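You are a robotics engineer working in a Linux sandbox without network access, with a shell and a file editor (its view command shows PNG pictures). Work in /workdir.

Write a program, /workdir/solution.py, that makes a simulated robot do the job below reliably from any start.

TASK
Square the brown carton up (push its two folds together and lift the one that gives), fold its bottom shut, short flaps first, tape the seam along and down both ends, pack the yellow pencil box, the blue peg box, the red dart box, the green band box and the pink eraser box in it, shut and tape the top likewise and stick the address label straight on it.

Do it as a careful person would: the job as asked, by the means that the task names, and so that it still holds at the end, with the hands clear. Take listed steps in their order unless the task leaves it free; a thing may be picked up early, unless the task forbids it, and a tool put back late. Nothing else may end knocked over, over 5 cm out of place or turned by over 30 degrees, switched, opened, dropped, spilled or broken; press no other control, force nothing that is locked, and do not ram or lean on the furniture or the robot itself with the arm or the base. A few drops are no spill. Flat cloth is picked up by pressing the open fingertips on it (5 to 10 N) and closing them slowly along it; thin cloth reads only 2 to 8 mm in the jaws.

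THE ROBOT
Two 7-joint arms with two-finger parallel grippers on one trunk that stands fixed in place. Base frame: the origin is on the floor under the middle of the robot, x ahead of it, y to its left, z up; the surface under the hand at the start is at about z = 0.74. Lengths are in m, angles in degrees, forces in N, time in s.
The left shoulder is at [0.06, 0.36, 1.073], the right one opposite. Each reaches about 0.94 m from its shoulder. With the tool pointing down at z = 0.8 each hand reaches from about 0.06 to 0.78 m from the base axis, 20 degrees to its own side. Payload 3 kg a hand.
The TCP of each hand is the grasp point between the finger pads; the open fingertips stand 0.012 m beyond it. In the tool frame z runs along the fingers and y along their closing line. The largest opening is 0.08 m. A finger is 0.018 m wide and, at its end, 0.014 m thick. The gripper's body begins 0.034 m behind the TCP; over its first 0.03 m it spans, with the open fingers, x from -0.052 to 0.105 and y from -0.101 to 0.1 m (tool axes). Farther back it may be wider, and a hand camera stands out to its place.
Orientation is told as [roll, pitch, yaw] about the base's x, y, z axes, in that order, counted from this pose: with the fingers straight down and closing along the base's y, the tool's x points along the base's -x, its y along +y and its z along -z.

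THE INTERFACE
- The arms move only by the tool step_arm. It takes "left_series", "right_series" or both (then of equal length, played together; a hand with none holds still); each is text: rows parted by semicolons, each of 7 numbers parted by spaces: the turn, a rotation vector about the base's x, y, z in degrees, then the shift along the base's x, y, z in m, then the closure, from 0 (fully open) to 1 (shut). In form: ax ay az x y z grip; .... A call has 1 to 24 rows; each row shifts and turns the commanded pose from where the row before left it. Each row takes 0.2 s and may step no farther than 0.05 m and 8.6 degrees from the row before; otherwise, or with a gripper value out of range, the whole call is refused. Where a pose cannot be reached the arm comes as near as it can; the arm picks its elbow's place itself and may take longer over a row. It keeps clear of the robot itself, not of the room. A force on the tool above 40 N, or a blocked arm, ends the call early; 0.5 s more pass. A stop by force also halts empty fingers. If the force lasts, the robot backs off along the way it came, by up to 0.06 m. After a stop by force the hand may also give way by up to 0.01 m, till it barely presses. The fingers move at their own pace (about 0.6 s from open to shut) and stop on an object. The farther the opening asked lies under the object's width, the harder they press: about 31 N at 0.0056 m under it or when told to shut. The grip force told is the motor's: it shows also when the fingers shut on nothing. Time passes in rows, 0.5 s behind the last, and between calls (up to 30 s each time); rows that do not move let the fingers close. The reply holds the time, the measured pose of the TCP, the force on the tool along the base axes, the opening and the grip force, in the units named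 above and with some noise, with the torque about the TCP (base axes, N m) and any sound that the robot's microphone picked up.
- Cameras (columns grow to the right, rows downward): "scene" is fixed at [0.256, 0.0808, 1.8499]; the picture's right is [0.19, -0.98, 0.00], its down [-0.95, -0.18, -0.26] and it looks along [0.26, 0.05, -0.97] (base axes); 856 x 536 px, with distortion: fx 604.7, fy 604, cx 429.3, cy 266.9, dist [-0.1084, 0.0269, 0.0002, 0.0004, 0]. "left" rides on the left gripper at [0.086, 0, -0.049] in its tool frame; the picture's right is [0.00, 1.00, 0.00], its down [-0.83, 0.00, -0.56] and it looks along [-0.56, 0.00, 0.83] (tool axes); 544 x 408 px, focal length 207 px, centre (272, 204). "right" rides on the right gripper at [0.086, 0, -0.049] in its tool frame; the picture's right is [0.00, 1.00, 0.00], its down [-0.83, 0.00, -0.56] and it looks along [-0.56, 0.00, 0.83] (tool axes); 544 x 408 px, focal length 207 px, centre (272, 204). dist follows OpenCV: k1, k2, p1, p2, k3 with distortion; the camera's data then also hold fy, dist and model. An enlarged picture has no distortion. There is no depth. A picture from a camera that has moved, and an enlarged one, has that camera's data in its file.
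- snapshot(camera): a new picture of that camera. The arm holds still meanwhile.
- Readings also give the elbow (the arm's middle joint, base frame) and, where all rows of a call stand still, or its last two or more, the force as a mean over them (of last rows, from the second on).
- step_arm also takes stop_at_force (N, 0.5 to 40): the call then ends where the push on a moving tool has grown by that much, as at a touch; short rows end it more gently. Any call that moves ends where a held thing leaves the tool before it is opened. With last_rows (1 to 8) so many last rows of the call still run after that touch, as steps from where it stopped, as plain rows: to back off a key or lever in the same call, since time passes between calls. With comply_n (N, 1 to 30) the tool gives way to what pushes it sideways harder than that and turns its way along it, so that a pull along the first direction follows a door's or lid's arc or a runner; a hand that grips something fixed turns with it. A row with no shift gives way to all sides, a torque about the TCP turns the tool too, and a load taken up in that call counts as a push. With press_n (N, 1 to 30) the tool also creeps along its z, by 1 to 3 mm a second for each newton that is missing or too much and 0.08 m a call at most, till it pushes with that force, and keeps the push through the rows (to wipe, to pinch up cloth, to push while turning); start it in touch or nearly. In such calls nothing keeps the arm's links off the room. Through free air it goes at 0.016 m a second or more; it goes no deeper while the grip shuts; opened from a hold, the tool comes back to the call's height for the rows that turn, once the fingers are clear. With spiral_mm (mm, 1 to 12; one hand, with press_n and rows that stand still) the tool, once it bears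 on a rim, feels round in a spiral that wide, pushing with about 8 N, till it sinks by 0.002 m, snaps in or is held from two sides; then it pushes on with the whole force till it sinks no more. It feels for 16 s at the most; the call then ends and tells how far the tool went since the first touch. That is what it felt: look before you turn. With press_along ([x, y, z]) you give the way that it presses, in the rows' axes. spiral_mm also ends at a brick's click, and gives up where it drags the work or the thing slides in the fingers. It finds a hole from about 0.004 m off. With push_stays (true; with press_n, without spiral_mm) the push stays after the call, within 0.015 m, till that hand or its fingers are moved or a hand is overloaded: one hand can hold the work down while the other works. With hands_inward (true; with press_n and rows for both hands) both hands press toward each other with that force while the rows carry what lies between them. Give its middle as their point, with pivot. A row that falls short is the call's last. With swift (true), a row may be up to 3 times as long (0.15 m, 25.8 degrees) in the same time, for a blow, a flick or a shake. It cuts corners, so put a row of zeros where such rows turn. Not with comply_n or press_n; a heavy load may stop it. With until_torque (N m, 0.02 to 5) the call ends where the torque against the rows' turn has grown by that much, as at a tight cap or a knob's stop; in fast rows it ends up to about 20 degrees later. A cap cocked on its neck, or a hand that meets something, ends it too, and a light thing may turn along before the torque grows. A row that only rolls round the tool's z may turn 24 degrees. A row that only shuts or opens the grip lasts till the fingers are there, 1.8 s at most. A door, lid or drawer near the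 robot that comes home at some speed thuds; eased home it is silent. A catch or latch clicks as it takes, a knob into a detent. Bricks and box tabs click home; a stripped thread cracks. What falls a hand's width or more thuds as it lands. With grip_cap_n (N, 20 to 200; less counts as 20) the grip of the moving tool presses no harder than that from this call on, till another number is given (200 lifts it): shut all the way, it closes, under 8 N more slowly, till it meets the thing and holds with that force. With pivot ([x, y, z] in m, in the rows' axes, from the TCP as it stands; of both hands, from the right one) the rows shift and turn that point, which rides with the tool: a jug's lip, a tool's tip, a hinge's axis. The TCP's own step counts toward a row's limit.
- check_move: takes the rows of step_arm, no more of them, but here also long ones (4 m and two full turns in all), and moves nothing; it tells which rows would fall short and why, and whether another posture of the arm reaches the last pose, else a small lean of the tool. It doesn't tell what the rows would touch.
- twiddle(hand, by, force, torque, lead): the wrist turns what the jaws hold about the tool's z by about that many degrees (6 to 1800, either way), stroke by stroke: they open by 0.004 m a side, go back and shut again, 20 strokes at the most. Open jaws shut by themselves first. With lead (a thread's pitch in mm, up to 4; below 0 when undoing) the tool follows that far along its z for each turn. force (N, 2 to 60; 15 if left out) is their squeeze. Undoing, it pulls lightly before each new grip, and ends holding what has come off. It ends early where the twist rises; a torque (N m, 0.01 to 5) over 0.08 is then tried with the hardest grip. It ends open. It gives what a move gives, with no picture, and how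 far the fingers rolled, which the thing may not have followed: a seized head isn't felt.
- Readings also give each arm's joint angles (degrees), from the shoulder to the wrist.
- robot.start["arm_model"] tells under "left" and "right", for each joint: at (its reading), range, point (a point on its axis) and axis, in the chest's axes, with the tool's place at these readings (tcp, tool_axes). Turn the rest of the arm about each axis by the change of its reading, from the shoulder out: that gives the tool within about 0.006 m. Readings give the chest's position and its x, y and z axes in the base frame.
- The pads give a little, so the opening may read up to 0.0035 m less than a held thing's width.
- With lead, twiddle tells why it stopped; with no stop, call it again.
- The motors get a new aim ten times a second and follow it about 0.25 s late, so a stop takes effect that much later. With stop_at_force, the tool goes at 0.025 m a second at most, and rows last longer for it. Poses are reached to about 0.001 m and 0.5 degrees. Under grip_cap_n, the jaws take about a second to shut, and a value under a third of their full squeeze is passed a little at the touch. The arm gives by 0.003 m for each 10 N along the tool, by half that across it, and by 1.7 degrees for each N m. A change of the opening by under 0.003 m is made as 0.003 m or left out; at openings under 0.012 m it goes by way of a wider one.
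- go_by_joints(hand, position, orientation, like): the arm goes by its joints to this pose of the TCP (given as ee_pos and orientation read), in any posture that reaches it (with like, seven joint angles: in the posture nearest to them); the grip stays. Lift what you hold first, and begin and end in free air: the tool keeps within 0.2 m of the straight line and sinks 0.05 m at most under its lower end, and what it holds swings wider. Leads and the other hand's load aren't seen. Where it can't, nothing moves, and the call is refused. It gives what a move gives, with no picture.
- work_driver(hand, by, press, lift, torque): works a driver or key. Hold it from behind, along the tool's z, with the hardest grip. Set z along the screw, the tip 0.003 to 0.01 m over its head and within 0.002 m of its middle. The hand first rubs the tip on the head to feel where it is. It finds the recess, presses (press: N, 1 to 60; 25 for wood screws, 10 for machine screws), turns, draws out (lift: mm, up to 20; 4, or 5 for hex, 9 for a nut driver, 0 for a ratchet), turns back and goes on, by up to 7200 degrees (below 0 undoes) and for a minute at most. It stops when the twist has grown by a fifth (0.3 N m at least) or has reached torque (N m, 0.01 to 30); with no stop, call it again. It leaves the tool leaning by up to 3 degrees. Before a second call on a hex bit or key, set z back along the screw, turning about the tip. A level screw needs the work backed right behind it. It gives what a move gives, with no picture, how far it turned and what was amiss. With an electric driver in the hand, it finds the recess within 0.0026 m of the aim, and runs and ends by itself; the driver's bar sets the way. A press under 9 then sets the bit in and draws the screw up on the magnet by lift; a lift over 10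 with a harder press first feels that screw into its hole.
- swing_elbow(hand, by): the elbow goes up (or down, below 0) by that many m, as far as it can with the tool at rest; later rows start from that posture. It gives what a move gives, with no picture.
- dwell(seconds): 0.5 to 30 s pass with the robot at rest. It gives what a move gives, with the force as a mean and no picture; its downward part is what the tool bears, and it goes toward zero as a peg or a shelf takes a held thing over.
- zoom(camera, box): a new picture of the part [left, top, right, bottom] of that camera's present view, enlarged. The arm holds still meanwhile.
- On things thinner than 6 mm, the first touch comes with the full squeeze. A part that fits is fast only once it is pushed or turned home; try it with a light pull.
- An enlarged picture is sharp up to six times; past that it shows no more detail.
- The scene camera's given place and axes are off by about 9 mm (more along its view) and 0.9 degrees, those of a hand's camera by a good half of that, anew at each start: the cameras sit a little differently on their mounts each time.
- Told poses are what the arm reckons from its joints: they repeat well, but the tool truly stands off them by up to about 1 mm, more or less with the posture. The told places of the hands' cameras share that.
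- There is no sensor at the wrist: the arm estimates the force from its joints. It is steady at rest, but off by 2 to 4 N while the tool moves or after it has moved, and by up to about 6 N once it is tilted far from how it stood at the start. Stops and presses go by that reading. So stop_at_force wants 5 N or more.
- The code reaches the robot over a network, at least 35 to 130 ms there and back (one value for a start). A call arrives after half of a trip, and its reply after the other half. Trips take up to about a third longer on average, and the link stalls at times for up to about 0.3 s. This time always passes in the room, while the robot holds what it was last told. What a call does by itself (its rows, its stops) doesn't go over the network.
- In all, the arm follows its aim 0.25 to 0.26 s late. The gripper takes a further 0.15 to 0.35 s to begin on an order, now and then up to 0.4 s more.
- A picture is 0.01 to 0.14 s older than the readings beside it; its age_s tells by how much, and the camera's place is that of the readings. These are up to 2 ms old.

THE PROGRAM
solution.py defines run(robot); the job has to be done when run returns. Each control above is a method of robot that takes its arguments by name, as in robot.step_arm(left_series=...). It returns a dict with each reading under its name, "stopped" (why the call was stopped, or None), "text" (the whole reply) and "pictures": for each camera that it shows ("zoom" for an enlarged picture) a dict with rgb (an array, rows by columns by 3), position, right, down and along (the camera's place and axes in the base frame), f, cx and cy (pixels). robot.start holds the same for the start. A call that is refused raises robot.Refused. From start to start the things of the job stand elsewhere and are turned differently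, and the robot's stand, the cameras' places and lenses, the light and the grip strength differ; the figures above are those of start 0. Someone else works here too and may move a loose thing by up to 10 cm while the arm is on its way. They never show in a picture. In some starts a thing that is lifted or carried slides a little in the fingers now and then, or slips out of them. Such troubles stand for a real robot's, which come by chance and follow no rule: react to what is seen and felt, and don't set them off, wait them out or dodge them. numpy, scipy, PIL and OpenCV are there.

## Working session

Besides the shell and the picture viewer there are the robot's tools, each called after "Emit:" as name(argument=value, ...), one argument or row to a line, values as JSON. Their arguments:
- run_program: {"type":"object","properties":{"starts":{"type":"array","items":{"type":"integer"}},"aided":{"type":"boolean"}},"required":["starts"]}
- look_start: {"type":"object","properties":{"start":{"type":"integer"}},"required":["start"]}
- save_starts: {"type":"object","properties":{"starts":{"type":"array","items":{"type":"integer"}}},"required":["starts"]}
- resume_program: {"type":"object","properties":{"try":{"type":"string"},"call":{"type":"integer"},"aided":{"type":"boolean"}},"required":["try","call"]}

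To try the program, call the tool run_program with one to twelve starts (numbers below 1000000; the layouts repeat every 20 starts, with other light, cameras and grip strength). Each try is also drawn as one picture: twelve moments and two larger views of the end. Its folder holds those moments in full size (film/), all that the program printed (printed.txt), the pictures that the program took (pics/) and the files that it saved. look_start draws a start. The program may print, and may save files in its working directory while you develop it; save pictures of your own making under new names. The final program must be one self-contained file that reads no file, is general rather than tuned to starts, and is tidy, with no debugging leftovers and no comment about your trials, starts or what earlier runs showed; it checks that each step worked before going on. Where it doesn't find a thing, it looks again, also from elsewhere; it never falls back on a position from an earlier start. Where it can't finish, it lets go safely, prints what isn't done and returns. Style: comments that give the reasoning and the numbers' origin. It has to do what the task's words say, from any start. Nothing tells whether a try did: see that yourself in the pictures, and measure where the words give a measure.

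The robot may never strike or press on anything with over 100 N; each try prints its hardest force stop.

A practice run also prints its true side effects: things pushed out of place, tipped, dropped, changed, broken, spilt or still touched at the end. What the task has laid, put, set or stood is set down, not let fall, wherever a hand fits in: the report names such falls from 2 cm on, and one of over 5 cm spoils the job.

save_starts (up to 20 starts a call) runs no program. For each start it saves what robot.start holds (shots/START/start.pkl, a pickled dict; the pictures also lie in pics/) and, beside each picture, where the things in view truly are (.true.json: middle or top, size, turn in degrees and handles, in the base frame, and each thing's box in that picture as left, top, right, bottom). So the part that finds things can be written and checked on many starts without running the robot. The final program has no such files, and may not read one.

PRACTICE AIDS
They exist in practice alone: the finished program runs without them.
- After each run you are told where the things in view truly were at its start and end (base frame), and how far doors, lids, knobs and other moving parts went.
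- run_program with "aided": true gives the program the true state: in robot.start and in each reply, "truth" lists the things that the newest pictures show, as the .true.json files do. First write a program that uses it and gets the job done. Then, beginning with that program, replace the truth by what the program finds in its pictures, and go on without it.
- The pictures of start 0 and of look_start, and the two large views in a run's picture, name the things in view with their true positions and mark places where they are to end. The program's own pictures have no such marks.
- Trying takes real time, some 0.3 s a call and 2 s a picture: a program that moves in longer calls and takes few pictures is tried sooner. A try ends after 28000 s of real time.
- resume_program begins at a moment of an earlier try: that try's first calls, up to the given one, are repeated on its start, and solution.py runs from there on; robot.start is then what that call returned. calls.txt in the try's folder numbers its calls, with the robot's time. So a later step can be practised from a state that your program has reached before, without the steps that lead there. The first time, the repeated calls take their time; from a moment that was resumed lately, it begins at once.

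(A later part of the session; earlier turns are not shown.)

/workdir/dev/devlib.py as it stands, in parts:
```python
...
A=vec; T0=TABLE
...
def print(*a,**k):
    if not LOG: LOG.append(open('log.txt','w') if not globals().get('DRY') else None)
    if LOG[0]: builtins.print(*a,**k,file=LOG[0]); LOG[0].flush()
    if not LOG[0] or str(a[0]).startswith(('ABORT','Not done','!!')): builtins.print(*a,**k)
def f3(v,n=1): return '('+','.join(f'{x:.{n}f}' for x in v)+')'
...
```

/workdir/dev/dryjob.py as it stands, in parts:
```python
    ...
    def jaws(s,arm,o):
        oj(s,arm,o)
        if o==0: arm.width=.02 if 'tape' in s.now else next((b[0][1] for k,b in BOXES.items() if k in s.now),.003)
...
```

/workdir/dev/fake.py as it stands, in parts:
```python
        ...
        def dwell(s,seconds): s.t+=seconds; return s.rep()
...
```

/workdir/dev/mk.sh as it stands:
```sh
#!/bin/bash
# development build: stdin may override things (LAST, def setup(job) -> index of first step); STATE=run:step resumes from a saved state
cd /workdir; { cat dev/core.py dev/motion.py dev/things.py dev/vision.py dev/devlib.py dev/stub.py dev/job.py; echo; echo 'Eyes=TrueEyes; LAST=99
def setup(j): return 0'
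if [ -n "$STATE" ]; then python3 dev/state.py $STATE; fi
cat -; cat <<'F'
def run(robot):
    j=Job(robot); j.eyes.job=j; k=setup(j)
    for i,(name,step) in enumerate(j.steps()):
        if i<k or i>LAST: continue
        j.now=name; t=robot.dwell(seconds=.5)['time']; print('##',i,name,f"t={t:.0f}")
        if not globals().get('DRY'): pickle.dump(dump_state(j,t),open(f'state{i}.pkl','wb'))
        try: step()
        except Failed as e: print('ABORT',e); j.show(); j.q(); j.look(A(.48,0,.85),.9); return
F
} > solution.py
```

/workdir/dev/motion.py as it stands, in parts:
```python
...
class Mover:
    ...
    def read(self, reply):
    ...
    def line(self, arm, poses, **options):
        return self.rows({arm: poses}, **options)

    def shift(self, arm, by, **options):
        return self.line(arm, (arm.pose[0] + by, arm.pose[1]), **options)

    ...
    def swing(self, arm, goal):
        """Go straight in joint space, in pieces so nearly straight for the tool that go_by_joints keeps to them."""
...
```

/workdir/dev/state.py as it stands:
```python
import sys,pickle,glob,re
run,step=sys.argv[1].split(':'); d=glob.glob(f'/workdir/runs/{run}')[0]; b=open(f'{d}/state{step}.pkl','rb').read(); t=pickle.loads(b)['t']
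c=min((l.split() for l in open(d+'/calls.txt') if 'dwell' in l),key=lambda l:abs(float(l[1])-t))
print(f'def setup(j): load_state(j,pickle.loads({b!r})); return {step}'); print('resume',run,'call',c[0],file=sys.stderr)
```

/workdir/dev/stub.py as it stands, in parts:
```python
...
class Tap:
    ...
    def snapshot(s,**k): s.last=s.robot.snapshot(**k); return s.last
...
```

Emit:
run_program(
  starts=[11,13,2,10,17,0],
  aided=true,
)

```text
start 11: the program ran to its end; ended at 254 s after 161 calls; force stops 0; side effects: kit carton back bottom is still touched; kit carton front bottom is still touched; kit gun is still touched; picture: runs/077_start11/film.png
truly, at the start (base frame, m): brown carton middle [0.445, 0.065, 0.742], turned -50.0 degrees; yellow pencil box middle [0.645, 0.355, 0.754], turned -102.0 degrees; brown carton inside top [0.415, 0.039, 0.813], turned -50.0 degrees; blue peg box middle [0.562, 0.376, 0.76], turned -102.0 degrees; red dart box middle [0.479, 0.391, 0.755], turned -102.0 degrees; green band box middle [0.588, 0.256, 0.761], turned -102.0 degrees; pink eraser box middle [0.49, 0.277, 0.757], turned -102.0 degrees; address label middle [0.484, -0.485, 0.815], turned -77.0 degrees; brown carton back wall middle [0.536, -0.042, 0.751], turned to 178.0 degrees (shut 90.0, open 0.0); brown carton back bottom flap middle [0.474, -0.094, 0.751], turned to 0.0 degrees (shut 90.0, open 0.0); brown carton back top flap middle [0.598, 0.011, 0.751], turned to 0.0 degrees (shut 90.0, open 0.0); red tape gun middle [0.493, -0.31, 0.769], turned -1.0 degrees; brown carton front bottom flap middle [0.384, 0.012, 0.742], turned to 0.0 degrees (shut 90.0, open 0.0); carton leaflet middle [0.831, 0.004, 0.873], turned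 -90.0 degrees; brown carton left wall middle [0.426, 0.088, 0.748], turned to 2.0 degrees (shut 90.0, open 0.0); grey stock tray middle [0.552, 0.327, 0.746], turned -102.0 degrees
truly, at the end (base frame, m): brown carton middle [0.492, 0.135, 0.856], turned -179.0 degrees; yellow pencil box middle [0.645, 0.355, 0.754], turned -102.0 degrees; brown carton inside top [0.493, 0.064, 0.896], turned -179.0 degrees; blue peg box middle [0.562, 0.376, 0.76], turned -102.0 degrees; red dart box middle [0.479, 0.391, 0.755], turned -102.0 degrees; green band box middle [0.588, 0.256, 0.761], turned -102.0 degrees; pink eraser box middle [0.49, 0.277, 0.757], turned -102.0 degrees; address label middle [0.484, -0.485, 0.815], turned -77.0 degrees; brown carton right bottom flap middle [0.427, 0.062, 0.898], turned to 90.0 degrees (shut 90.0, open 0.0); brown carton right wall middle [0.391, 0.062, 0.856], turned to 89.7 degrees (shut 90.0, open 0.0); red tape gun middle [0.598, 0.062, 1.051], turned 20.0 degrees; brown carton back bottom flap middle [0.493, 0.027, 0.902], turned to 90.3 degrees (shut 90.0, open 0.0); brown carton front bottom flap middle [0.493, 0.1, 0.902], turned to 90.3 degrees (shut 90.0, open 0.0); brown carton back wall middle [0.494, -0.008, 0.856], turned to 90.3 degrees (shut 90.0, open 0.0); brown carton left bottom flap middle [0.559, 0.065, 0.898], turned to 90.0 degrees (shut 90.0, open 0.0); brown carton right top flap middle [0.392, 0.062, 0.779], turned to 0.9 degrees (shut 90.0, open 0.0)
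truly, parts that move: brown carton back wall turns from 90 (shut) to 0 (open) degrees: 178 at the start, 45 to 178 on the way, 90.3 at the end; brown carton back bottom flap turns from 90 (shut) to 0 (open) degrees: 0 at the start, -0.6 to 90.3 on the way, 90.3 at the end; brown carton back top flap turns from 90 (shut) to 0 (open) degrees: 0 at the start, 0 to 1.2 on the way, 0.7 at the end; brown carton front bottom flap turns from 90 (shut) to 0 (open) degrees: 0 at the start, -1.2 to 90.3 on the way, 90.3 at the end; brown carton left wall turns from 90 (shut) to 0 (open) degrees: 2 at the start, 2 to 135 on the way, 89.7 at the end; brown carton left bottom flap turns from 90 (shut) to 0 (open) degrees: 0 at the start, 0 to 109 on the way, 90 at the end; brown carton left top flap turns from 90 (shut) to 0 (open) degrees: 0 at the start, 0 to 0 on the way, 0 at the end; brown carton front top flap turns from 90 (shut) to 0 (open) degrees: 0 at the start, 0 to 3 on the way, 1.3 at the end
ABORT the gun lays no tape on the seam

start 13: the program ran to its end; ended at 197 s after 117 calls; force stops 0; side effects: kit carton back bottom is still touched; kit carton front bottom is still touched; picture: runs/077_start13/film.png
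truly, at the start (base frame, m): brown carton middle [0.528, 0.043, 0.742], turned -107.0 degrees; yellow pencil box middle [0.638, 0.315, 0.754], turned -155.0 degrees; brown carton inside top [0.49, 0.054, 0.813], turned -107.0 degrees; blue peg box middle [0.605, 0.394, 0.76], turned -155.0 degrees; red dart box middle [0.566, 0.469, 0.755], turned -155.0 degrees; green band box middle [0.525, 0.3, 0.761], turned -155.0 degrees; pink eraser box middle [0.482, 0.391, 0.757], turned -155.0 degrees; address label middle [0.537, -0.5, 0.815], turned -92.0 degrees; grey stock tray middle [0.56, 0.372, 0.746], turned -155.0 degrees; brown carton back top flap middle [0.566, -0.114, 0.751], turned to 0.0 degrees (shut 90.0, open 0.0); brown carton back wall middle [0.488, -0.091, 0.751], turned to 178.0 degrees (shut 90.0, open 0.0); brown carton left bottom flap middle [0.463, 0.094, 0.748], turned to 0.0 degrees (shut 90.0, open 0.0); brown carton back bottom flap middle [0.41, -0.068, 0.751], turned to 0.0 degrees (shut 90.0, open 0.0); red tape gun middle [0.564, -0.296, 0.769], turned -8.0 degrees; brown carton front bottom flap middle [0.45, 0.066, 0.742], turned to 0.0 degrees (shut 90.0, open 0.0); brown carton front top flap middle [0.606, 0.02, 0.742], turned to 0.0 degrees (shut 90.0, open 0.0)
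truly, at the end (base frame, m): brown carton middle [0.513, 0.132, 0.856], turned 179.0 degrees; yellow pencil box middle [0.638, 0.315, 0.754], turned -155.0 degrees; brown carton inside top [0.512, 0.06, 0.896], turned 179.0 degrees; blue peg box middle [0.605, 0.394, 0.76], turned -155.0 degrees; red dart box middle [0.566, 0.469, 0.755], turned -155.0 degrees; green band box middle [0.525, 0.3, 0.761], turned -155.0 degrees; pink eraser box middle [0.482, 0.391, 0.757], turned -155.0 degrees; address label middle [0.537, -0.5, 0.815], turned -92.0 degrees; brown carton right wall middle [0.41, 0.061, 0.856], turned to 89.6 degrees (shut 90.0, open 0.0); brown carton back bottom flap middle [0.511, 0.024, 0.903], turned to 88.7 degrees (shut 90.0, open 0.0); brown carton front bottom flap middle [0.512, 0.096, 0.903], turned to 88.7 degrees (shut 90.0, open 0.0); brown carton back wall middle [0.511, -0.012, 0.856], turned to 90.4 degrees (shut 90.0, open 0.0); brown carton left bottom flap middle [0.578, 0.059, 0.898], turned to 89.6 degrees (shut 90.0, open 0.0); brown carton right top flap middle [0.41, 0.061, 0.779], turned to 0.6 degrees (shut 90.0, open 0.0); red tape gun middle [0.49, -0.306, 0.789], turned 5.0 degrees; brown carton back top flap middle [0.511, -0.012, 0.775], turned to 0.6 degrees (shut 90.0, open 0.0)
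truly, parts that move: brown carton back top flap turns from 90 (shut) to 0 (open) degrees: 0 at the start, 0 to 0.6 on the way, 0.6 at the end; brown carton back wall turns from 90 (shut) to 0 (open) degrees: 178 at the start, 45 to 178 on the way, 90.4 at the end; brown carton left bottom flap turns from 90 (shut) to 0 (open) degrees: 0 at the start, 0 to 109 on the way, 89.6 at the end; brown carton back bottom flap turns from 90 (shut) to 0 (open) degrees: 0 at the start, -1.5 to 90.3 on the way, 88.7 at the end; brown carton front bottom flap turns from 90 (shut) to 0 (open) degrees: 0 at the start, -1.3 to 90.3 on the way, 88.7 at the end; brown carton front top flap turns from 90 (shut) to 0 (open) degrees: 0 at the start, 0 to 2.5 on the way, 1.5 at the end; brown carton left wall turns from 90 (shut) to 0 (open) degrees: 2 at the start, 2 to 135 on the way, 89.6 at the end; brown carton left top flap turns from 90 (shut) to 0 (open) degrees: 0 at the start, 0 to 0 on the way, 0 at the end
ABORT the arm was stopped: stopped in row 16 (right hand): the held thing left the tool; the commanded pose is now the measured one

start 2: the program ran to its end; ended at 193 s after 118 calls; force stops 0; side effects: kit carton back bottom is still touched; kit carton front bottom is still touched; kit gun is still touched; picture: runs/077_start2/film.png
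truly, at the start (base frame, m): brown carton middle [0.567, 0.186, 0.742], turned -102.0 degrees; yellow pencil box middle [0.821, 0.501, 0.754], turned -101.0 degrees; brown carton inside top [0.528, 0.194, 0.813], turned -102.0 degrees; blue peg box middle [0.738, 0.52, 0.76], turned -101.0 degrees; red dart box middle [0.655, 0.534, 0.755], turned -101.0 degrees; green band box middle [0.766, 0.4, 0.761], turned -101.0 degrees; pink eraser box middle [0.668, 0.42, 0.757], turned -101.0 degrees; address label middle [0.625, -0.361, 0.815], turned -89.0 degrees; brown carton back bottom flap middle [0.459, 0.065, 0.751], turned to 0.0 degrees (shut 90.0, open 0.0); brown carton back wall middle [0.539, 0.049, 0.751], turned to 178.0 degrees (shut 90.0, open 0.0); brown carton front bottom flap middle [0.487, 0.202, 0.742], turned to 0.0 degrees (shut 90.0, open 0.0); brown carton back top flap middle [0.619, 0.032, 0.751], turned to 0.0 degrees (shut 90.0, open 0.0); brown carton left bottom flap middle [0.497, 0.231, 0.748], turned to 0.0 degrees (shut 90.0, open 0.0); brown carton left wall middle [0.573, 0.215, 0.748], turned to 2.0 degrees (shut 90.0, open 0.0); red tape gun middle [0.589, -0.155, 0.769], turned 2.0 degrees; grey stock tray middle [0.729, 0.471, 0.746], turned -101.0 degrees
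truly, at the end (base frame, m): brown carton middle [0.522, 0.136, 0.856], turned -178.0 degrees; yellow pencil box middle [0.821, 0.501, 0.754], turned -101.0 degrees; brown carton inside top [0.524, 0.064, 0.896], turned -178.0 degrees; blue peg box middle [0.738, 0.52, 0.76], turned -101.0 degrees; red dart box middle [0.655, 0.534, 0.755], turned -101.0 degrees; green band box middle [0.766, 0.4, 0.761], turned -101.0 degrees; pink eraser box middle [0.668, 0.42, 0.757], turned -101.0 degrees; address label middle [0.625, -0.361, 0.815], turned -89.0 degrees; brown carton right bottom flap middle [0.458, 0.061, 0.898], turned to 90.0 degrees (shut 90.0, open 0.0); red tape gun middle [0.654, -0.154, 0.967], turned 2.0 degrees; brown carton right wall middle [0.422, 0.06, 0.856], turned to 89.8 degrees (shut 90.0, open 0.0); brown carton back bottom flap middle [0.525, 0.028, 0.902], turned to 90.3 degrees (shut 90.0, open 0.0); brown carton front bottom flap middle [0.523, 0.1, 0.902], turned to 90.3 degrees (shut 90.0, open 0.0); brown carton back wall middle [0.527, -0.008, 0.856], turned to 90.2 degrees (shut 90.0, open 0.0); brown carton left bottom flap middle [0.59, 0.066, 0.898], turned to 90.0 degrees (shut 90.0, open 0.0); brown carton right top flap middle [0.423, 0.06, 0.779], turned to 1.0 degrees (shut 90.0, open 0.0)
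truly, parts that move: brown carton back bottom flap turns from 90 (shut) to 0 (open) degrees: 0 at the start, -0.7 to 90.3 on the way, 90.3 at the end; brown carton back wall turns from 90 (shut) to 0 (open) degrees: 178 at the start, 45 to 178 on the way, 90.2 at the end; brown carton front bottom flap turns from 90 (shut) to 0 (open) degrees: 0 at the start, -1.4 to 90.3 on the way, 90.3 at the end; brown carton back top flap turns from 90 (shut) to 0 (open) degrees: 0 at the start, -0.7 to 1.3 on the way, -0.3 at the end; brown carton left bottom flap turns from 90 (shut) to 0 (open) degrees: 0 at the start, 0 to 109.1 on the way, 90 at the end; brown carton left wall turns from 90 (shut) to 0 (open) degrees: 2 at the start, 2 to 135 on the way, 89.8 at the end; brown carton right wall turns from 90 (shut) to 0 (open) degrees: 2 at the start, 2 to 89.8 on the way, 89.8 at the end; brown carton right top flap turns from 90 (shut) to 0 (open) degrees: -0 at the start, -0 to 1.1 on the way, 1 at the end
ABORT the right arm finds no clear way to [0.7  0.07 1.17]

start 10: the program ran to its end; ended at 552 s after 341 calls; force stops 0; side effects: kit carton back top is still touched; kit carton front top is still touched; kit gun is still touched; picture: runs/077_start10/film.png
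truly, at the start (base frame, m): brown carton middle [0.442, 0.122, 0.742], turned -98.0 degrees; yellow pencil box middle [0.606, 0.3, 0.754], turned 178.0 degrees; brown carton inside top [0.403, 0.128, 0.813], turned -98.0 degrees; blue peg box middle [0.612, 0.385, 0.76], turned 178.0 degrees; red dart box middle [0.612, 0.47, 0.755], turned 178.0 degrees; green band box middle [0.498, 0.34, 0.761], turned 178.0 degrees; pink eraser box middle [0.502, 0.439, 0.757], turned 178.0 degrees; address label middle [0.403, -0.458, 0.815], turned -105.0 degrees; carton leaflet middle [0.728, -0.013, 0.873], turned -88.0 degrees; brown carton back top flap middle [0.502, -0.028, 0.751], turned to 0.0 degrees (shut 90.0, open 0.0); brown carton right top flap middle [0.494, -0.057, 0.744], turned to -0.0 degrees (shut 90.0, open 0.0); brown carton front top flap middle [0.523, 0.11, 0.742], turned to 0.0 degrees (shut 90.0, open 0.0); brown carton left top flap middle [0.523, 0.141, 0.748], turned to 0.0 degrees (shut 90.0, open 0.0); grey stock tray middle [0.562, 0.387, 0.746], turned 178.0 degrees; brown carton back wall middle [0.422, -0.016, 0.751], turned to 178.0 degrees (shut 90.0, open 0.0); brown carton right wall middle [0.418, -0.046, 0.744], turned to 2.0 degrees (shut 90.0, open 0.0)
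truly, at the end (base frame, m): brown carton middle [0.438, 0.122, 0.787], turned -2.0 degrees; yellow pencil box middle [0.481, 0.048, 0.757], turned 88.0 degrees; brown carton inside top [0.435, 0.05, 0.748], turned -2.0 degrees; blue peg box middle [0.433, 0.051, 0.759], turned 88.0 degrees; red dart box middle [0.387, 0.051, 0.758], turned 88.0 degrees; green band box middle [0.478, 0.049, 0.784], turned 88.0 degrees; pink eraser box middle [0.39, 0.052, 0.782], turned 88.0 degrees; address label middle [0.403, -0.458, 0.815], turned -105.0 degrees; brown carton left top flap middle [0.37, 0.052, 0.829], turned to 90.0 degrees (shut 90.0, open 0.0); red tape gun middle [0.503, -0.255, 0.966], turned 6.0 degrees; brown carton left wall middle [0.334, 0.053, 0.787], turned to 89.7 degrees (shut 90.0, open 0.0); brown carton back top flap middle [0.435, 0.014, 0.833], turned to 90.3 degrees (shut 90.0, open 0.0); brown carton front top flap middle [0.437, 0.086, 0.833], turned to 90.3 degrees (shut 90.0, open 0.0); brown carton left bottom flap middle [0.37, 0.052, 0.745], turned to 89.7 degrees (shut 90.0, open 0.0); brown carton back wall middle [0.433, -0.022, 0.787], turned to 90.3 degrees (shut 90.0, open 0.0); brown carton back bottom flap middle [0.435, 0.014, 0.742], turned to 90.0 degrees (shut 90.0, open 0.0)
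truly, parts that move: brown carton back top flap turns from 90 (shut) to 0 (open) degrees: 0 at the start, -0.4 to 90.3 on the way, 90.3 at the end; brown carton right top flap turns from 90 (shut) to 0 (open) degrees: -0 at the start, -0 to 109.5 on the way, 90 at the end; brown carton front top flap turns from 90 (shut) to 0 (open) degrees: 0 at the start, -0.1 to 90.3 on the way, 90.3 at the end; brown carton left top flap turns from 90 (shut) to 0 (open) degrees: 0 at the start, 0 to 109.2 on the way, 90 at the end; brown carton back wall turns from 90 (shut) to 0 (open) degrees: 178 at the start, 45 to 178 on the way, 90.3 at the end; brown carton right wall turns from 90 (shut) to 0 (open) degrees: 2 at the start, 2 to 135 on the way, 89.8 at the end; brown carton right bottom flap turns from 90 (shut) to 0 (open) degrees: -0 at the start, -0 to 107.6 on the way, 89.7 at the end; brown carton back bottom flap turns from 90 (shut) to 0 (open) degrees: 0 at the start, -0.8 to 90.3 on the way, 90 at the end
ABORT the right arm finds no clear way to [0.61 0.05 1.11]

start 17: the program ran to its end; ended at 678 s after 408 calls; force stops 0; side effects: kit label is still touched; picture: runs/077_start17/film.png
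truly, at the start (base frame, m): yellow pencil box middle [0.476, 0.444, 0.754], turned -26.0 degrees; brown carton inside top [0.348, -0.011, 0.813], turned -79.0 degrees; blue peg box middle [0.437, 0.369, 0.76], turned -26.0 degrees; red dart box middle [0.402, 0.291, 0.755], turned -26.0 degrees; green band box middle [0.559, 0.365, 0.761], turned -26.0 degrees; pink eraser box middle [0.515, 0.275, 0.757], turned -26.0 degrees; address label middle [0.474, -0.514, 0.815], turned -93.0 degrees; grey stock tray middle [0.482, 0.347, 0.746], turned -26.0 degrees; brown carton back top flap middle [0.493, -0.127, 0.751], turned to 0.0 degrees (shut 90.0, open 0.0); brown carton back wall middle [0.413, -0.141, 0.751], turned to 178.0 degrees (shut 90.0, open 0.0); red tape gun middle [0.445, -0.305, 0.769], turned -9.0 degrees; carton leaflet middle [0.827, 0.001, 0.873], turned -105.0 degrees; brown carton front top flap middle [0.467, 0.011, 0.742], turned to 0.0 degrees (shut 90.0, open 0.0); brown carton left top flap middle [0.458, 0.04, 0.748], turned to 0.0 degrees (shut 90.0, open 0.0); brown carton back bottom flap middle [0.333, -0.156, 0.751], turned to 0.0 degrees (shut 90.0, open 0.0); brown carton left wall middle [0.382, 0.026, 0.748], turned to 2.0 degrees (shut 90.0, open 0.0)
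truly, at the end (base frame, m): brown carton middle [0.483, 0.12, 0.787], turned -5.0 degrees; yellow pencil box middle [0.523, 0.044, 0.757], turned -95.0 degrees; brown carton inside top [0.477, 0.049, 0.748], turned -5.0 degrees; blue peg box middle [0.473, 0.05, 0.759], turned -95.0 degrees; red dart box middle [0.427, 0.055, 0.758], turned -93.0 degrees; green band box middle [0.521, 0.045, 0.784], turned -95.0 degrees; pink eraser box middle [0.428, 0.053, 0.782], turned -94.0 degrees; address label middle [0.488, -0.514, 0.921], turned -93.0 degrees; label feeder middle [0.5, -0.516, 0.777], turned -93.0 degrees; red tape gun middle [0.443, -0.306, 0.769], turned -9.0 degrees; grey stock tray middle [0.482, 0.347, 0.746], turned -26.0 degrees; brown carton front top flap middle [0.48, 0.085, 0.833], turned to 90.3 degrees (shut 90.0, open 0.0); orange t-shirt middle [0.744, -0.544, 0.776], its own corners (two of the hem, then the upper outer ends) [[0.749, -0.623, 0.745], [0.74, -0.551, 0.745], [0.842, -0.494, 0.745], [0.667, -0.599, 0.745]], the middle of its top edge [0.767, -0.46, 0.749], 20% lying open; white washing tub middle [0.753, -0.547, 0.78], turned 0.0 degrees; brown carton left top flap middle [0.411, 0.054, 0.829], turned to 90.0 degrees (shut 90.0, open 0.0); brown carton right top flap middle [0.543, 0.043, 0.829], turned to 90.0 degrees (shut 90.0, open 0.0)
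truly, parts that move: brown carton back top flap turns from 90 (shut) to 0 (open) degrees: 0 at the start, -0.6 to 90.3 on the way, 90.2 at the end; brown carton back wall turns from 90 (shut) to 0 (open) degrees: 178 at the start, 45 to 178 on the way, 90.5 at the end; brown carton front top flap turns from 90 (shut) to 0 (open) degrees: 0 at the start, 0 to 90.3 on the way, 90.3 at the end; brown carton left top flap turns from 90 (shut) to 0 (open) degrees: 0 at the start, 0 to 109.3 on the way, 90 at the end; brown carton back bottom flap turns from 90 (shut) to 0 (open) degrees: 0 at the start, -0.5 to 90.3 on the way, 90 at the end; brown carton left wall turns from 90 (shut) to 0 (open) degrees: 2 at the start, 2 to 135 on the way, 89.5 at the end; brown carton front bottom flap turns from 90 (shut) to 0 (open) degrees: 0 at the start, -1.3 to 90.3 on the way, 90 at the end; brown carton left bottom flap turns from 90 (shut) to 0 (open) degrees: 0 at the start, 0 to 109.5 on the way, 89.7 at the end
ABORT the right arm finds no clear way to [0.46 0.02 0.97]

start 0: the program ran to its end; ended at 229 s after 136 calls; force stops 0; side effects: kit carton back bottom is still touched; kit carton front bottom is still touched; kit gun is still touched; kit gun does not stay where it was left; picture: runs/077_start0/film.png
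truly, at the start (base frame, m): brown carton middle [0.496, 0.184, 0.742], turned -113.0 degrees; yellow pencil box middle [0.42, 0.548, 0.754], turned 28.0 degrees; brown carton inside top [0.459, 0.199, 0.813], turned -113.0 degrees; blue peg box middle [0.457, 0.472, 0.76], turned 28.0 degrees; red dart box middle [0.5, 0.398, 0.755], turned 28.0 degrees; green band box middle [0.532, 0.569, 0.761], turned 28.0 degrees; pink eraser box middle [0.58, 0.481, 0.757], turned 28.0 degrees; address label middle [0.494, -0.353, 0.815], turned -66.0 degrees; brown carton front top flap middle [0.571, 0.152, 0.742], turned to 0.0 degrees (shut 90.0, open 0.0); brown carton left top flap middle [0.579, 0.182, 0.748], turned to 0.0 degrees (shut 90.0, open 0.0); brown carton back top flap middle [0.517, 0.023, 0.751], turned to 0.0 degrees (shut 90.0, open 0.0); brown carton left wall middle [0.507, 0.212, 0.748], turned to 2.0 degrees (shut 90.0, open 0.0); brown carton back wall middle [0.442, 0.055, 0.751], turned to 178.0 degrees (shut 90.0, open 0.0); grey stock tray middle [0.501, 0.495, 0.746], turned 28.0 degrees; brown carton left bottom flap middle [0.436, 0.242, 0.748], turned to 0.0 degrees (shut 90.0, open 0.0); brown carton front bottom flap middle [0.421, 0.215, 0.742], turned to 0.0 degrees (shut 90.0, open 0.0)
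truly, at the end (base frame, m): brown carton middle [0.443, 0.141, 0.857], turned -170.0 degrees; yellow pencil box middle [0.42, 0.548, 0.754], turned 28.0 degrees; brown carton inside top [0.455, 0.07, 0.896], turned -170.0 degrees; blue peg box middle [0.457, 0.472, 0.76], turned 28.0 degrees; red dart box middle [0.5, 0.398, 0.755], turned 28.0 degrees; green band box middle [0.532, 0.569, 0.761], turned 28.0 degrees; pink eraser box middle [0.58, 0.481, 0.757], turned 28.0 degrees; address label middle [0.494, -0.353, 0.815], turned -66.0 degrees; red tape gun middle [0.562, 0.077, 1.048], turned 33.0 degrees; brown carton back bottom flap middle [0.46, 0.034, 0.902], turned to 90.3 degrees (shut 90.0, open 0.0); brown carton front bottom flap middle [0.449, 0.106, 0.902], turned to 90.3 degrees (shut 90.0, open 0.0); brown carton back wall middle [0.467, -0.001, 0.857], turned to 90.2 degrees (shut 90.0, open 0.0); brown carton left bottom flap middle [0.52, 0.081, 0.899], turned to 90.0 degrees (shut 90.0, open 0.0); brown carton back top flap middle [0.467, 0.0, 0.776], turned to 1.5 degrees (shut 90.0, open 0.0); brown carton front top flap middle [0.444, 0.14, 0.776], turned to 1.2 degrees (shut 90.0, open 0.0); brown carton left wall middle [0.555, 0.087, 0.857], turned to 89.8 degrees (shut 90.0, open 0.0)
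truly, parts that move: brown carton front top flap turns from 90 (shut) to 0 (open) degrees: 0 at the start, 0 to 3 on the way, 1.2 at the end; brown carton left top flap turns from 90 (shut) to 0 (open) degrees: 0 at the start, 0 to 0 on the way, 0 at the end; brown carton back top flap turns from 90 (shut) to 0 (open) degrees: 0 at the start, -0.2 to 1.5 on the way, 1.5 at the end; brown carton left wall turns from 90 (shut) to 0 (open) degrees: 2 at the start, 2 to 135 on the way, 89.8 at the end; brown carton back wall turns from 90 (shut) to 0 (open) degrees: 178 at the start, 45 to 178 on the way, 90.2 at the end; brown carton left bottom flap turns from 90 (shut) to 0 (open) degrees: 0 at the start, 0 to 108.9 on the way, 90 at the end; brown carton front bottom flap turns from 90 (shut) to 0 (open) degrees: 0 at the start, -1.3 to 90.3 on the way, 90.3 at the end; brown carton back bottom flap turns from 90 (shut) to 0 (open) degrees: 0 at the start, -1 to 90.3 on the way, 90.3 at the end
ABORT the gun lays no tape on the seam
```

```bash
cd /workdir; for s in 11 13 0; do echo "== $s"; sed -n '/^## 4/,$p' runs/077_start$s/log.txt | grep -v '!way' | cut -c1-130; done; for s in 2 10 17; do echo "== $s"; tail -9 runs/077_start$s/log.txt | cut -c1-170; done; grep -h "in hand" runs/077_start1[07]/log.txt
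```

```text
== 11
## 4 tape the bottom t=187
   carton (0.496,0.061) d(0,1) yaw -1.1 skew 0.1 (90,90,90,90)  
   gun shift 0.015
[gun] |R (458,-312,768) e(-0.1,-0.0,-0.3) F(0.0,-0.6,1.1) w22.0
[lifted] |R (532,-314,991) e(0.0,-0.0,-0.1) F(-0.4,-1.4,-4.1) w22.0
  !plan right tape (1.91,17.18,3.03,7.86,0.20) (0.4,1.0,0.0,1.0,1.0) (-31,49,73,97,75,43,59) -> (-41,52,80,120,89,38,39)
   in hand (-1.8,0.0,-0.2) (0.0,0.5,0.0)
[(96.0,-126.0,-39.0) M -0.08] |R (674,58,1036) e(-0.4,0.1,-0.1) F(2.3,-2.6,-3.5) w22.0
[(96.0,-109.0,-39.0) M 0.61] |R (658,58,1037) e(0.9,-0.3,0.3) F(6.2,-3.9,-4.2) w22.0
[(96.0,-107.5,-39.0) M 0.62] |R (657,59,1037) e(1.3,-0.2,-0.0) F(6.3,-3.9,-3.9) w22.0
[(96.0,-106.2,-39.0) M 0.57] |R (655,58,1037) e(1.3,-0.5,0.3) F(6.4,-3.1,-3.6) w22.0
[(96.0,-104.3,-39.0) M 0.65] |R (653,58,1037) e(1.0,-0.8,0.8) F(6.2,-2.8,-3.3) w22.4
[(96.0,-104.3,-4.0) M 0.66] |R (653,58,1072) e(0.5,-0.6,0.3) F(5.0,-3.8,-3.8) w22.4
[(96.0,-126.0,-4.0) M -0.08] |R (674,59,1072) e(-0.4,0.2,-0.1) F(1.7,-4.0,-3.2) w22.0
[(96.0,-126.0,-39.0) M 0.02] |R (673,58,1036) e(-0.5,-0.3,-0.4) F(1.4,-2.6,-3.7) w22.0
[(96.0,-109.0,-39.0) M 0.56] |R (658,58,1037) e(1.2,-0.4,-0.0) F(5.1,-3.6,-3.6) w22.0
[(96.0,-105.0,-39.0) M 0.60] |R (654,59,1038) e(0.8,-0.2,1.0) F(6.0,-3.5,-3.4) w22.4
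[(96.0,-101.0,-39.0) M 0.74] |R (650,59,1037) e(0.7,0.1,0.4) F(5.2,-2.6,-3.6) w22.7 rip
[(96.0,-97.3,-39.0) M 0.84] |R (647,59,1037) e(1.4,0.2,0.3) F(5.4,-2.6,-3.8) w23.1
[(96.0,-94.7,-4.0) M 0.70] |R (644,59,1072) e(1.1,0.3,0.5) F(5.4,-3.2,-3.5) w23.4 rip
[(100.0,-88.0,13.0) M 0.99] |R (650,58,1088) e(2.3,-0.4,3.4) F(8.0,-4.6,2.8) w23.1 rip
[(100.0,0.0,13.0) M 1.84] |R (564,60,1086) e(3.9,-0.6,1.4) F(11.3,-3.8,-1.5) w35.7
ABORT the gun lays no tape on the seam
[] |L (420,61,917) e(-1.9,-0.8,4.1) F(-9.7,-0.3,11.1) w0.0 |R (564,60,1086) e(3.9,-0.6,1.4) F(11.3,-3.8,-1.5) w35.7
   q (40,-1,0,149,-18,24,55) (29,16,-4,122,117,78,45)
    {} [[0.492, 0.135, 0.856], -179.0, 90]
== 13
## 4 tape the bottom t=179
   carton (0.512,0.060) d(-0,1) yaw -0.6 skew 0.3 (90,90,90,90)  
[gun] |R (525,-309,768) e(-0.8,-0.1,-0.1) F(-0.2,0.2,0.0) w21.9
ABORT the arm was stopped: stopped in row 16 (right hand): the held thing left the tool; the commanded pose is now the measured on
[] |L (439,59,919) e(0.5,-1.4,5.6) F(-0.7,1.7,5.0) w0.0 |R (599,-319,940) e(0.0,0.0,0.0) F(0.5,-1.3,-1.1) w0.0
   q (31,1,8,146,-18,24,54) (-0,42,2,77,7,113,9)
    {} [[0.513, 0.132, 0.856], 179.0, 90]
== 0
## 4 tape the bottom t=190
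   carton (0.462,0.066) d(-1,0) yaw 5.3 skew 0.1 (90,90,90,90)  
[gun] |R (454,-171,768) e(-0.5,0.0,-0.4) F(-1.7,-0.1,-0.9) w21.8
[lifted] |R (528,-179,991) e(-0.3,-0.5,0.1) F(-4.8,1.7,-6.3) w21.8
  !plan right tape (1.95,21.90,2.80,7.57,0.19) (0.4,0.0,0.4,1.0,1.0) (-29,48,73,99,72,46,61) -> (-41,50,80,122,85,42,43)
   in hand (1.9,0.0,-0.3) (0.0,-0.2,0.0)
[(96.0,-126.0,-39.0) M 0.10] |R (638,84,1033) e(0.0,0.0,-0.3) F(-3.3,-3.4,-9.8) w21.8
[(96.0,-109.0,-39.0) M 0.63] |R (623,81,1033) e(1.6,-0.9,-0.4) F(0.2,-3.4,-10.7) w21.8 rip
[(96.0,-105.7,-39.0) M 0.98] |R (621,81,1034) e(2.5,-1.0,0.3) F(1.8,-3.3,-10.4) w22.1
[(96.0,-105.7,-4.0) M 0.72] |R (620,81,1068) e(2.1,-0.4,0.1) F(1.9,-2.7,-10.5) w22.1 rip
[(100.0,-88.0,13.0) M 1.09] |R (616,80,1085) e(3.7,-1.0,3.6) F(4.5,-1.5,-4.3) w22.4 rip
[(100.0,0.0,13.0) M 2.08] |R (529,72,1082) e(4.9,-1.1,0.8) F(9.7,-1.7,-8.5) w34.0
ABORT the gun lays no tape on the seam
[] |L (387,57,917) e(-2.2,-1.8,3.6) F(-8.9,-1.2,11.9) w0.0 |R (529,72,1082) e(4.9,-1.1,0.8) F(9.7,-1.7,-8.5) w34.0
   q (38,-4,6,152,-20,25,66) (-9,20,39,122,106,72,41)
    {} [[0.443, 0.141, 0.857], -170.0, 90]
== 2
[lifted] |R (628,-172,991) e(0.0,-0.2,-0.3) F(0.4,-0.2,-6.3) w22.0
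  !plan right tape (1.64,22.69,3.03,8.53,0.21) (0.4,0.0,0.0,1.0,1.0) (-25,55,71,87,64,45,67) -> (-37,57,79,113,77,37,48)
  !refused it found no way there; nothing moved [  9.  58.  12.  42.   6. 131.  20.] [ 24.  32.  -5.  87. 108.  78.  65.]
  !refused it found no way there; nothing moved [  9.  58.  12.  42.   6. 131.  20.] [-2. 35. 31. 86. 93. 66. 63.]
  !refused it found no way there; nothing moved [  9.  58.  12.  42.   6. 131.  20.] [-10.  39.  43.  86.  87.  61.  63.]
ABORT the right arm finds no clear way to [0.7  0.07 1.17]
[] |L (451,60,917) e(0.2,-1.2,3.7) F(-0.3,-0.7,11.4) w0.0 |R (628,-172,991) e(0.0,-0.2,-0.3) F(0.4,-0.2,-6.3) w22.0
   q (31,2,7,144,-19,25,56) (9,58,12,42,6,131,20)
    {} [[0.522, 0.136, 0.856], -178.0, 90]
== 10
[lifted] |R (477,-274,992) e(-0.6,0.0,0.3) F(0.2,-1.2,-5.2) w21.8
  !plan right tape (1.64,19.41,2.07,6.65,0.19) (0.4,1.0,0.4,1.0,1.0) (-39,54,79,112,79,38,45) -> (-45,61,80,130,93,34,24)
  !refused it found no way there; nothing moved [-109.  -47.  106.  105.   26.  116.  -26.] [ 22.  20.  -0. 113. 113.  78.  49.]
  !refused it found no way there; nothing moved [-109.  -47.  106.  105.   26.  116.  -26.] [  0.  22.  24. 113. 108.  72.  47.]
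  !refused it found no way there; nothing moved [-109.  -47.  106.  105.   26.  116.  -26.] [ 41.  21. -21. 114. 117.  83.  51.]
ABORT the right arm finds no clear way to [0.61 0.05 1.11]
[] |L (363,51,848) e(0.3,-1.5,3.2) F(-1.9,-2.5,9.7) w0.0 |R (477,-274,992) e(-0.6,0.0,0.3) F(0.2,-1.2,-5.2) w21.8
   q (40,6,2,153,-37,13,76) (-109,-47,106,105,26,116,-26)
    {} [[0.438, 0.122, 0.787], -2.0, 90]
== 17
   40 15
  !way right (53,-47,-99,154,127,3,-99) (54,-44,-98,155,124,6,-93)
[label] |R (419,-514,828) e(-3.2,0.1,4.4) F(-8.6,3.3,14.9) w5.5
  !refused it found no way there; nothing moved [ 51. -48. -76. 148. 129. -11. -82.] [  17.    3.   27.  137. -109.   25. -129.]
  !refused it found no way there; nothing moved [ 51. -48. -76. 148. 129. -11. -82.] [ -57.  -32.   96.  130. -121.   -3.  -97.]
ABORT the right arm finds no clear way to [0.46 0.02 0.97]
[] |L (450,320,1080) e(0.3,-0.2,-0.4) F(-1.1,-1.4,0.8) w0.0 |R (450,-516,963) e(0.1,-0.1,-0.2) F(2.4,0.5,-3.0) w0.2
   q (6,-28,-0,146,-0,62,33) (51,-48,-76,148,129,-11,-82)
    {} [[0.483, 0.12, 0.787], -5.0, 90]
   in hand (2.1,0.0,-1.2) (0.0,-0.2,0.0)
   in hand (0.3,0.0,-1.1) (0.0,0.1,0.0)
   in hand (0.2,0.0,-0.5) (0.0,0.4,0.0)
   in hand (-2.0,0.0,0.3) (0.0,1.2,0.0)
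   in hand (-0.2,0.0,-1.0) (0.0,-0.1,0.0)
   in hand (-0.4,0.0,-0.6) (0.0,0.3,0.0)
```

```bash
cd /workdir; for s in 17 10; do echo "== $s"; grep -h "^\[(\|^## \(4\|12\)\|laid" runs/077_start$s/log.txt | sed 's/|R ([0-9,-]*)//' | cut -c1-100; done; python3 dev/mont.py 077_start13 1 900 -1:; grep -n "" runs/077_start2/calls.txt | tail -8
```

```text
== 17
## 4 tape the bottom t=175
[(96.0,-126.0,-39.0) M -0.01]  e(-0.0,-0.0,0.1) F(2.9,0.8,-3.5) w21.8
[(96.0,-109.0,-39.0) M 0.67]  e(1.4,-0.3,0.5) F(5.5,0.2,-2.6) w21.8
[(96.0,-107.4,-39.0) M 0.93]  e(1.4,-0.8,0.5) F(6.6,0.9,-3.4) w21.8 rip
[(96.0,-107.4,-4.0) M 0.81]  e(1.5,-0.7,0.8) F(6.9,0.7,-3.6) w21.8 rip
[(100.0,-88.0,13.0) M -0.13]  e(0.1,0.2,0.9) F(3.4,1.3,-0.8) w21.8 rip
[(100.0,-88.0,13.0) M -0.28]  e(0.2,0.4,1.9) F(4.2,1.0,3.6) w21.8
[(100.0,0.0,13.0) M -0.20]  e(0.3,0.5,2.0) F(4.9,-0.2,4.7) w21.8 rip rip
[(55.0,60.0,12.0) M 0.53]  e(-0.2,0.3,0.8) F(3.0,-0.6,4.1) w21.8 rip rip rip
[(25.0,100.0,13.0) M 0.13]  e(-0.2,-0.1,-0.8) F(1.9,-0.5,0.1) w21.8 rip rip
[(22.0,118.0,-12.0) M -0.12]  e(-0.4,0.2,-0.6) F(3.1,0.5,-2.5) w21.8
[(22.0,112.0,-14.0) M -0.64]  e(-2.5,-0.1,-0.8) F(-3.2,-0.7,-2.1) w21.8 rip
[(22.0,112.0,-36.0) M -0.82]  e(-2.5,-0.4,-1.0) F(-3.6,-0.1,-2.6) w21.8 rip
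[(48.0,117.0,-36.0) M -0.21]  e(-0.5,-0.4,-0.0) F(1.6,-0.6,-3.1) w21.8
[(48.0,115.0,-36.0) M -0.44]  e(-1.0,0.1,-0.2) F(-1.1,0.3,-2.3) w21.8 snap
[(60.0,140.0,70.0) M -0.20]  e(-0.7,-0.0,-0.0) F(2.1,0.3,-4.7) w21.8
[laid]  e(-0.3,0.0,-0.2) F(1.7,-1.3,-2.5) w21.8
## 12 tape the top t=541
[(96.0,-126.0,-39.0) M 0.13]  e(0.1,0.2,0.1) F(3.0,0.2,-2.5) w21.8
[(96.0,-109.0,-39.0) M 0.72]  e(1.2,-0.2,0.9) F(6.6,-0.8,-3.1) w21.8 rip
[(96.0,-106.4,-39.0) M 0.93]  e(1.7,-0.4,0.8) F(8.0,0.3,-2.8) w22.1
[(96.0,-106.4,-4.0) M 0.96]  e(1.2,-1.1,0.3) F(7.5,-0.2,-4.4) w22.1 rip
[(100.0,-88.0,13.0) M 0.05]  e(-0.4,0.1,0.1) F(2.7,0.9,-3.5) w21.8
[(100.0,-88.0,13.0) M -0.01]  e(-0.6,-0.4,0.8) F(3.3,0.5,-2.4) w21.8
[(100.0,-88.0,13.0) M -0.26]  e(-0.4,-0.4,2.4) F(4.1,0.2,3.0) w21.8 rip
[(100.0,0.0,13.0) M -0.26]  e(-0.6,1.0,1.8) F(4.5,-0.5,4.3) w21.8 rip rip
[(55.0,60.0,12.0) M 0.71]  e(-1.2,-0.2,0.9) F(3.7,-0.8,3.7) w21.8 rip rip rip
[(25.0,100.0,13.0) M 0.36]  e(-1.3,-0.7,-0.6) F(2.8,-0.9,-0.6) w21.8 rip rip
[(22.0,118.0,-12.0) M -0.20]  e(-1.3,-0.4,-0.5) F(1.9,-0.4,-2.9) w21.8
[(22.0,112.0,-14.0) M -0.56]  e(-3.9,-0.7,-0.4) F(-3.6,-0.3,-2.9) w21.8 rip
[(22.0,112.0,-36.0) M -0.62]  e(-3.8,-0.2,-0.6) F(-2.7,0.5,-2.7) w21.8 rip
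[(48.0,117.0,-36.0) M -0.17]  e(-1.6,0.0,-0.8) F(2.6,0.2,-3.2) w21.8
[(48.0,115.0,-36.0) M -0.31]  e(-1.4,0.1,-1.0) F(0.6,0.5,-2.8) w21.8 snap
[(60.0,140.0,70.0) M -0.05]  e(-1.8,0.1,-1.2) F(3.0,0.0,-2.9) w21.8
[laid]  e(0.2,-0.6,1.2) F(1.2,-0.3,-1.0) w21.8
== 10
## 4 tape the bottom t=168
[(96.0,-126.0,-39.0) M -0.14]  e(-0.6,-0.1,0.2) F(-3.2,3.0,-3.2) w21.8
[(96.0,-109.0,-39.0) M 0.46]  e(1.2,-0.4,0.1) F(1.4,4.2,-2.8) w21.8 rip
[(96.0,-106.6,-39.0) M 0.65]  e(2.0,-1.0,0.5) F(2.1,4.4,-2.5) w21.8
[(96.0,-106.6,-4.0) M 0.70]  e(1.7,-1.1,-0.2) F(3.2,4.0,-4.0) w21.8 rip
[(100.0,-88.0,13.0) M -0.49]  e(0.1,0.8,3.2) F(-2.1,4.3,4.4) w21.8 rip
[(100.0,0.0,13.0) M -0.51]  e(-0.1,0.8,2.6) F(-1.1,4.3,4.2) w21.8 rip rip
[(55.0,60.0,12.0) M 0.45]  e(-0.5,0.6,2.1) F(-1.9,3.0,3.3) w21.8 rip rip rip
[(25.0,100.0,13.0) M -0.24]  e(-0.9,-0.4,0.1) F(-2.6,3.2,-2.0) w21.8 rip rip
[(22.0,118.0,-12.0) M -0.41]  e(-0.6,-0.5,0.3) F(-3.3,3.0,-2.5) w21.8
[(22.0,112.0,-14.0) M -0.85]  e(-2.9,-0.4,-0.7) F(-8.5,2.9,-2.3) w21.8 rip
[(22.0,112.0,-36.0) M -0.82]  e(-2.7,-0.3,-0.2) F(-8.3,3.8,-1.4) w21.8 rip
[(48.0,117.0,-36.0) M -0.40]  e(-0.2,-0.9,-0.1) F(-2.8,4.6,-5.3) w21.8
[(48.0,115.0,-36.0) M -0.63]  e(-0.7,-0.6,-0.2) F(-4.9,4.8,-4.9) w21.8 snap
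[(60.0,140.0,70.0) M -0.27]  e(-0.8,-0.4,0.1) F(-1.4,3.7,-2.7) w21.8
[laid]  e(-0.4,-0.7,0.9) F(-0.9,-0.5,-0.5) w21.8
## 12 tape the top t=530
/workdir/runs/077_start13 1 (900, 564)
108:108 182.8 s zoom
109:109 184.1 s go_by_joints
110:110 186.3 s step_arm
111:111 187.4 s step_arm
112:112 188.5 s dwell
113:113 188.5 s snapshot
114:114 192.9 s step_arm
115:115 193.2 s zoom
```

View /workdir/pics/m.png

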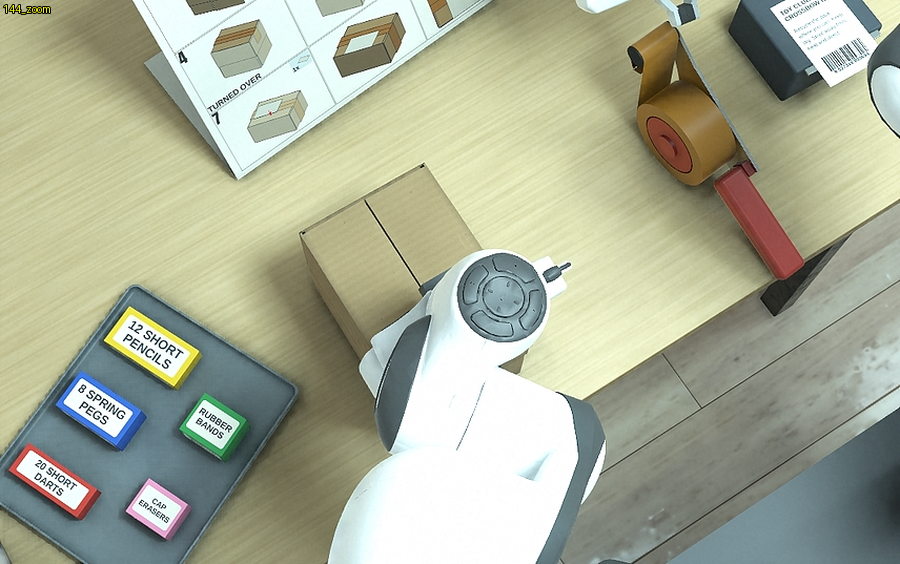

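```bash
cd /workdir
dev/mk.sh <<'E'
def setup(j):
    r=j.right
    def rep(tag):
        q=j.read(j.robot.dwell(seconds=1)); p=j.robot.snapshot(camera='scene'); T={t['name']:t for t in p.get('truth',[])}; g=T.get('red tape gun')
        builtins.print(tag,'grip',q['right_gripper_force'],'w',r.width,'z',f3(r.measured[0],3),g and (g['centre'],g['yaw'],g['tilt']),j.sounds)
    rep('grasp')
    for k in range(3):
        try: j.shift(r,Z*.2,step=.012); rep('up'); j.shift(r,X*.05); j.shift(r,-X*.05); rep('moved'); j.shift(r,-Z*.2,step=.02)
        except Failed as e:
            builtins.print(e); rep('lost'); j.jaws(r,.056); j.line(r,(A(.525,-.309,.768),r.pose[1]),step=.01); j.jaws(r,0); rep('regrasp')
    return 99
E
```

```text
(no output)
```

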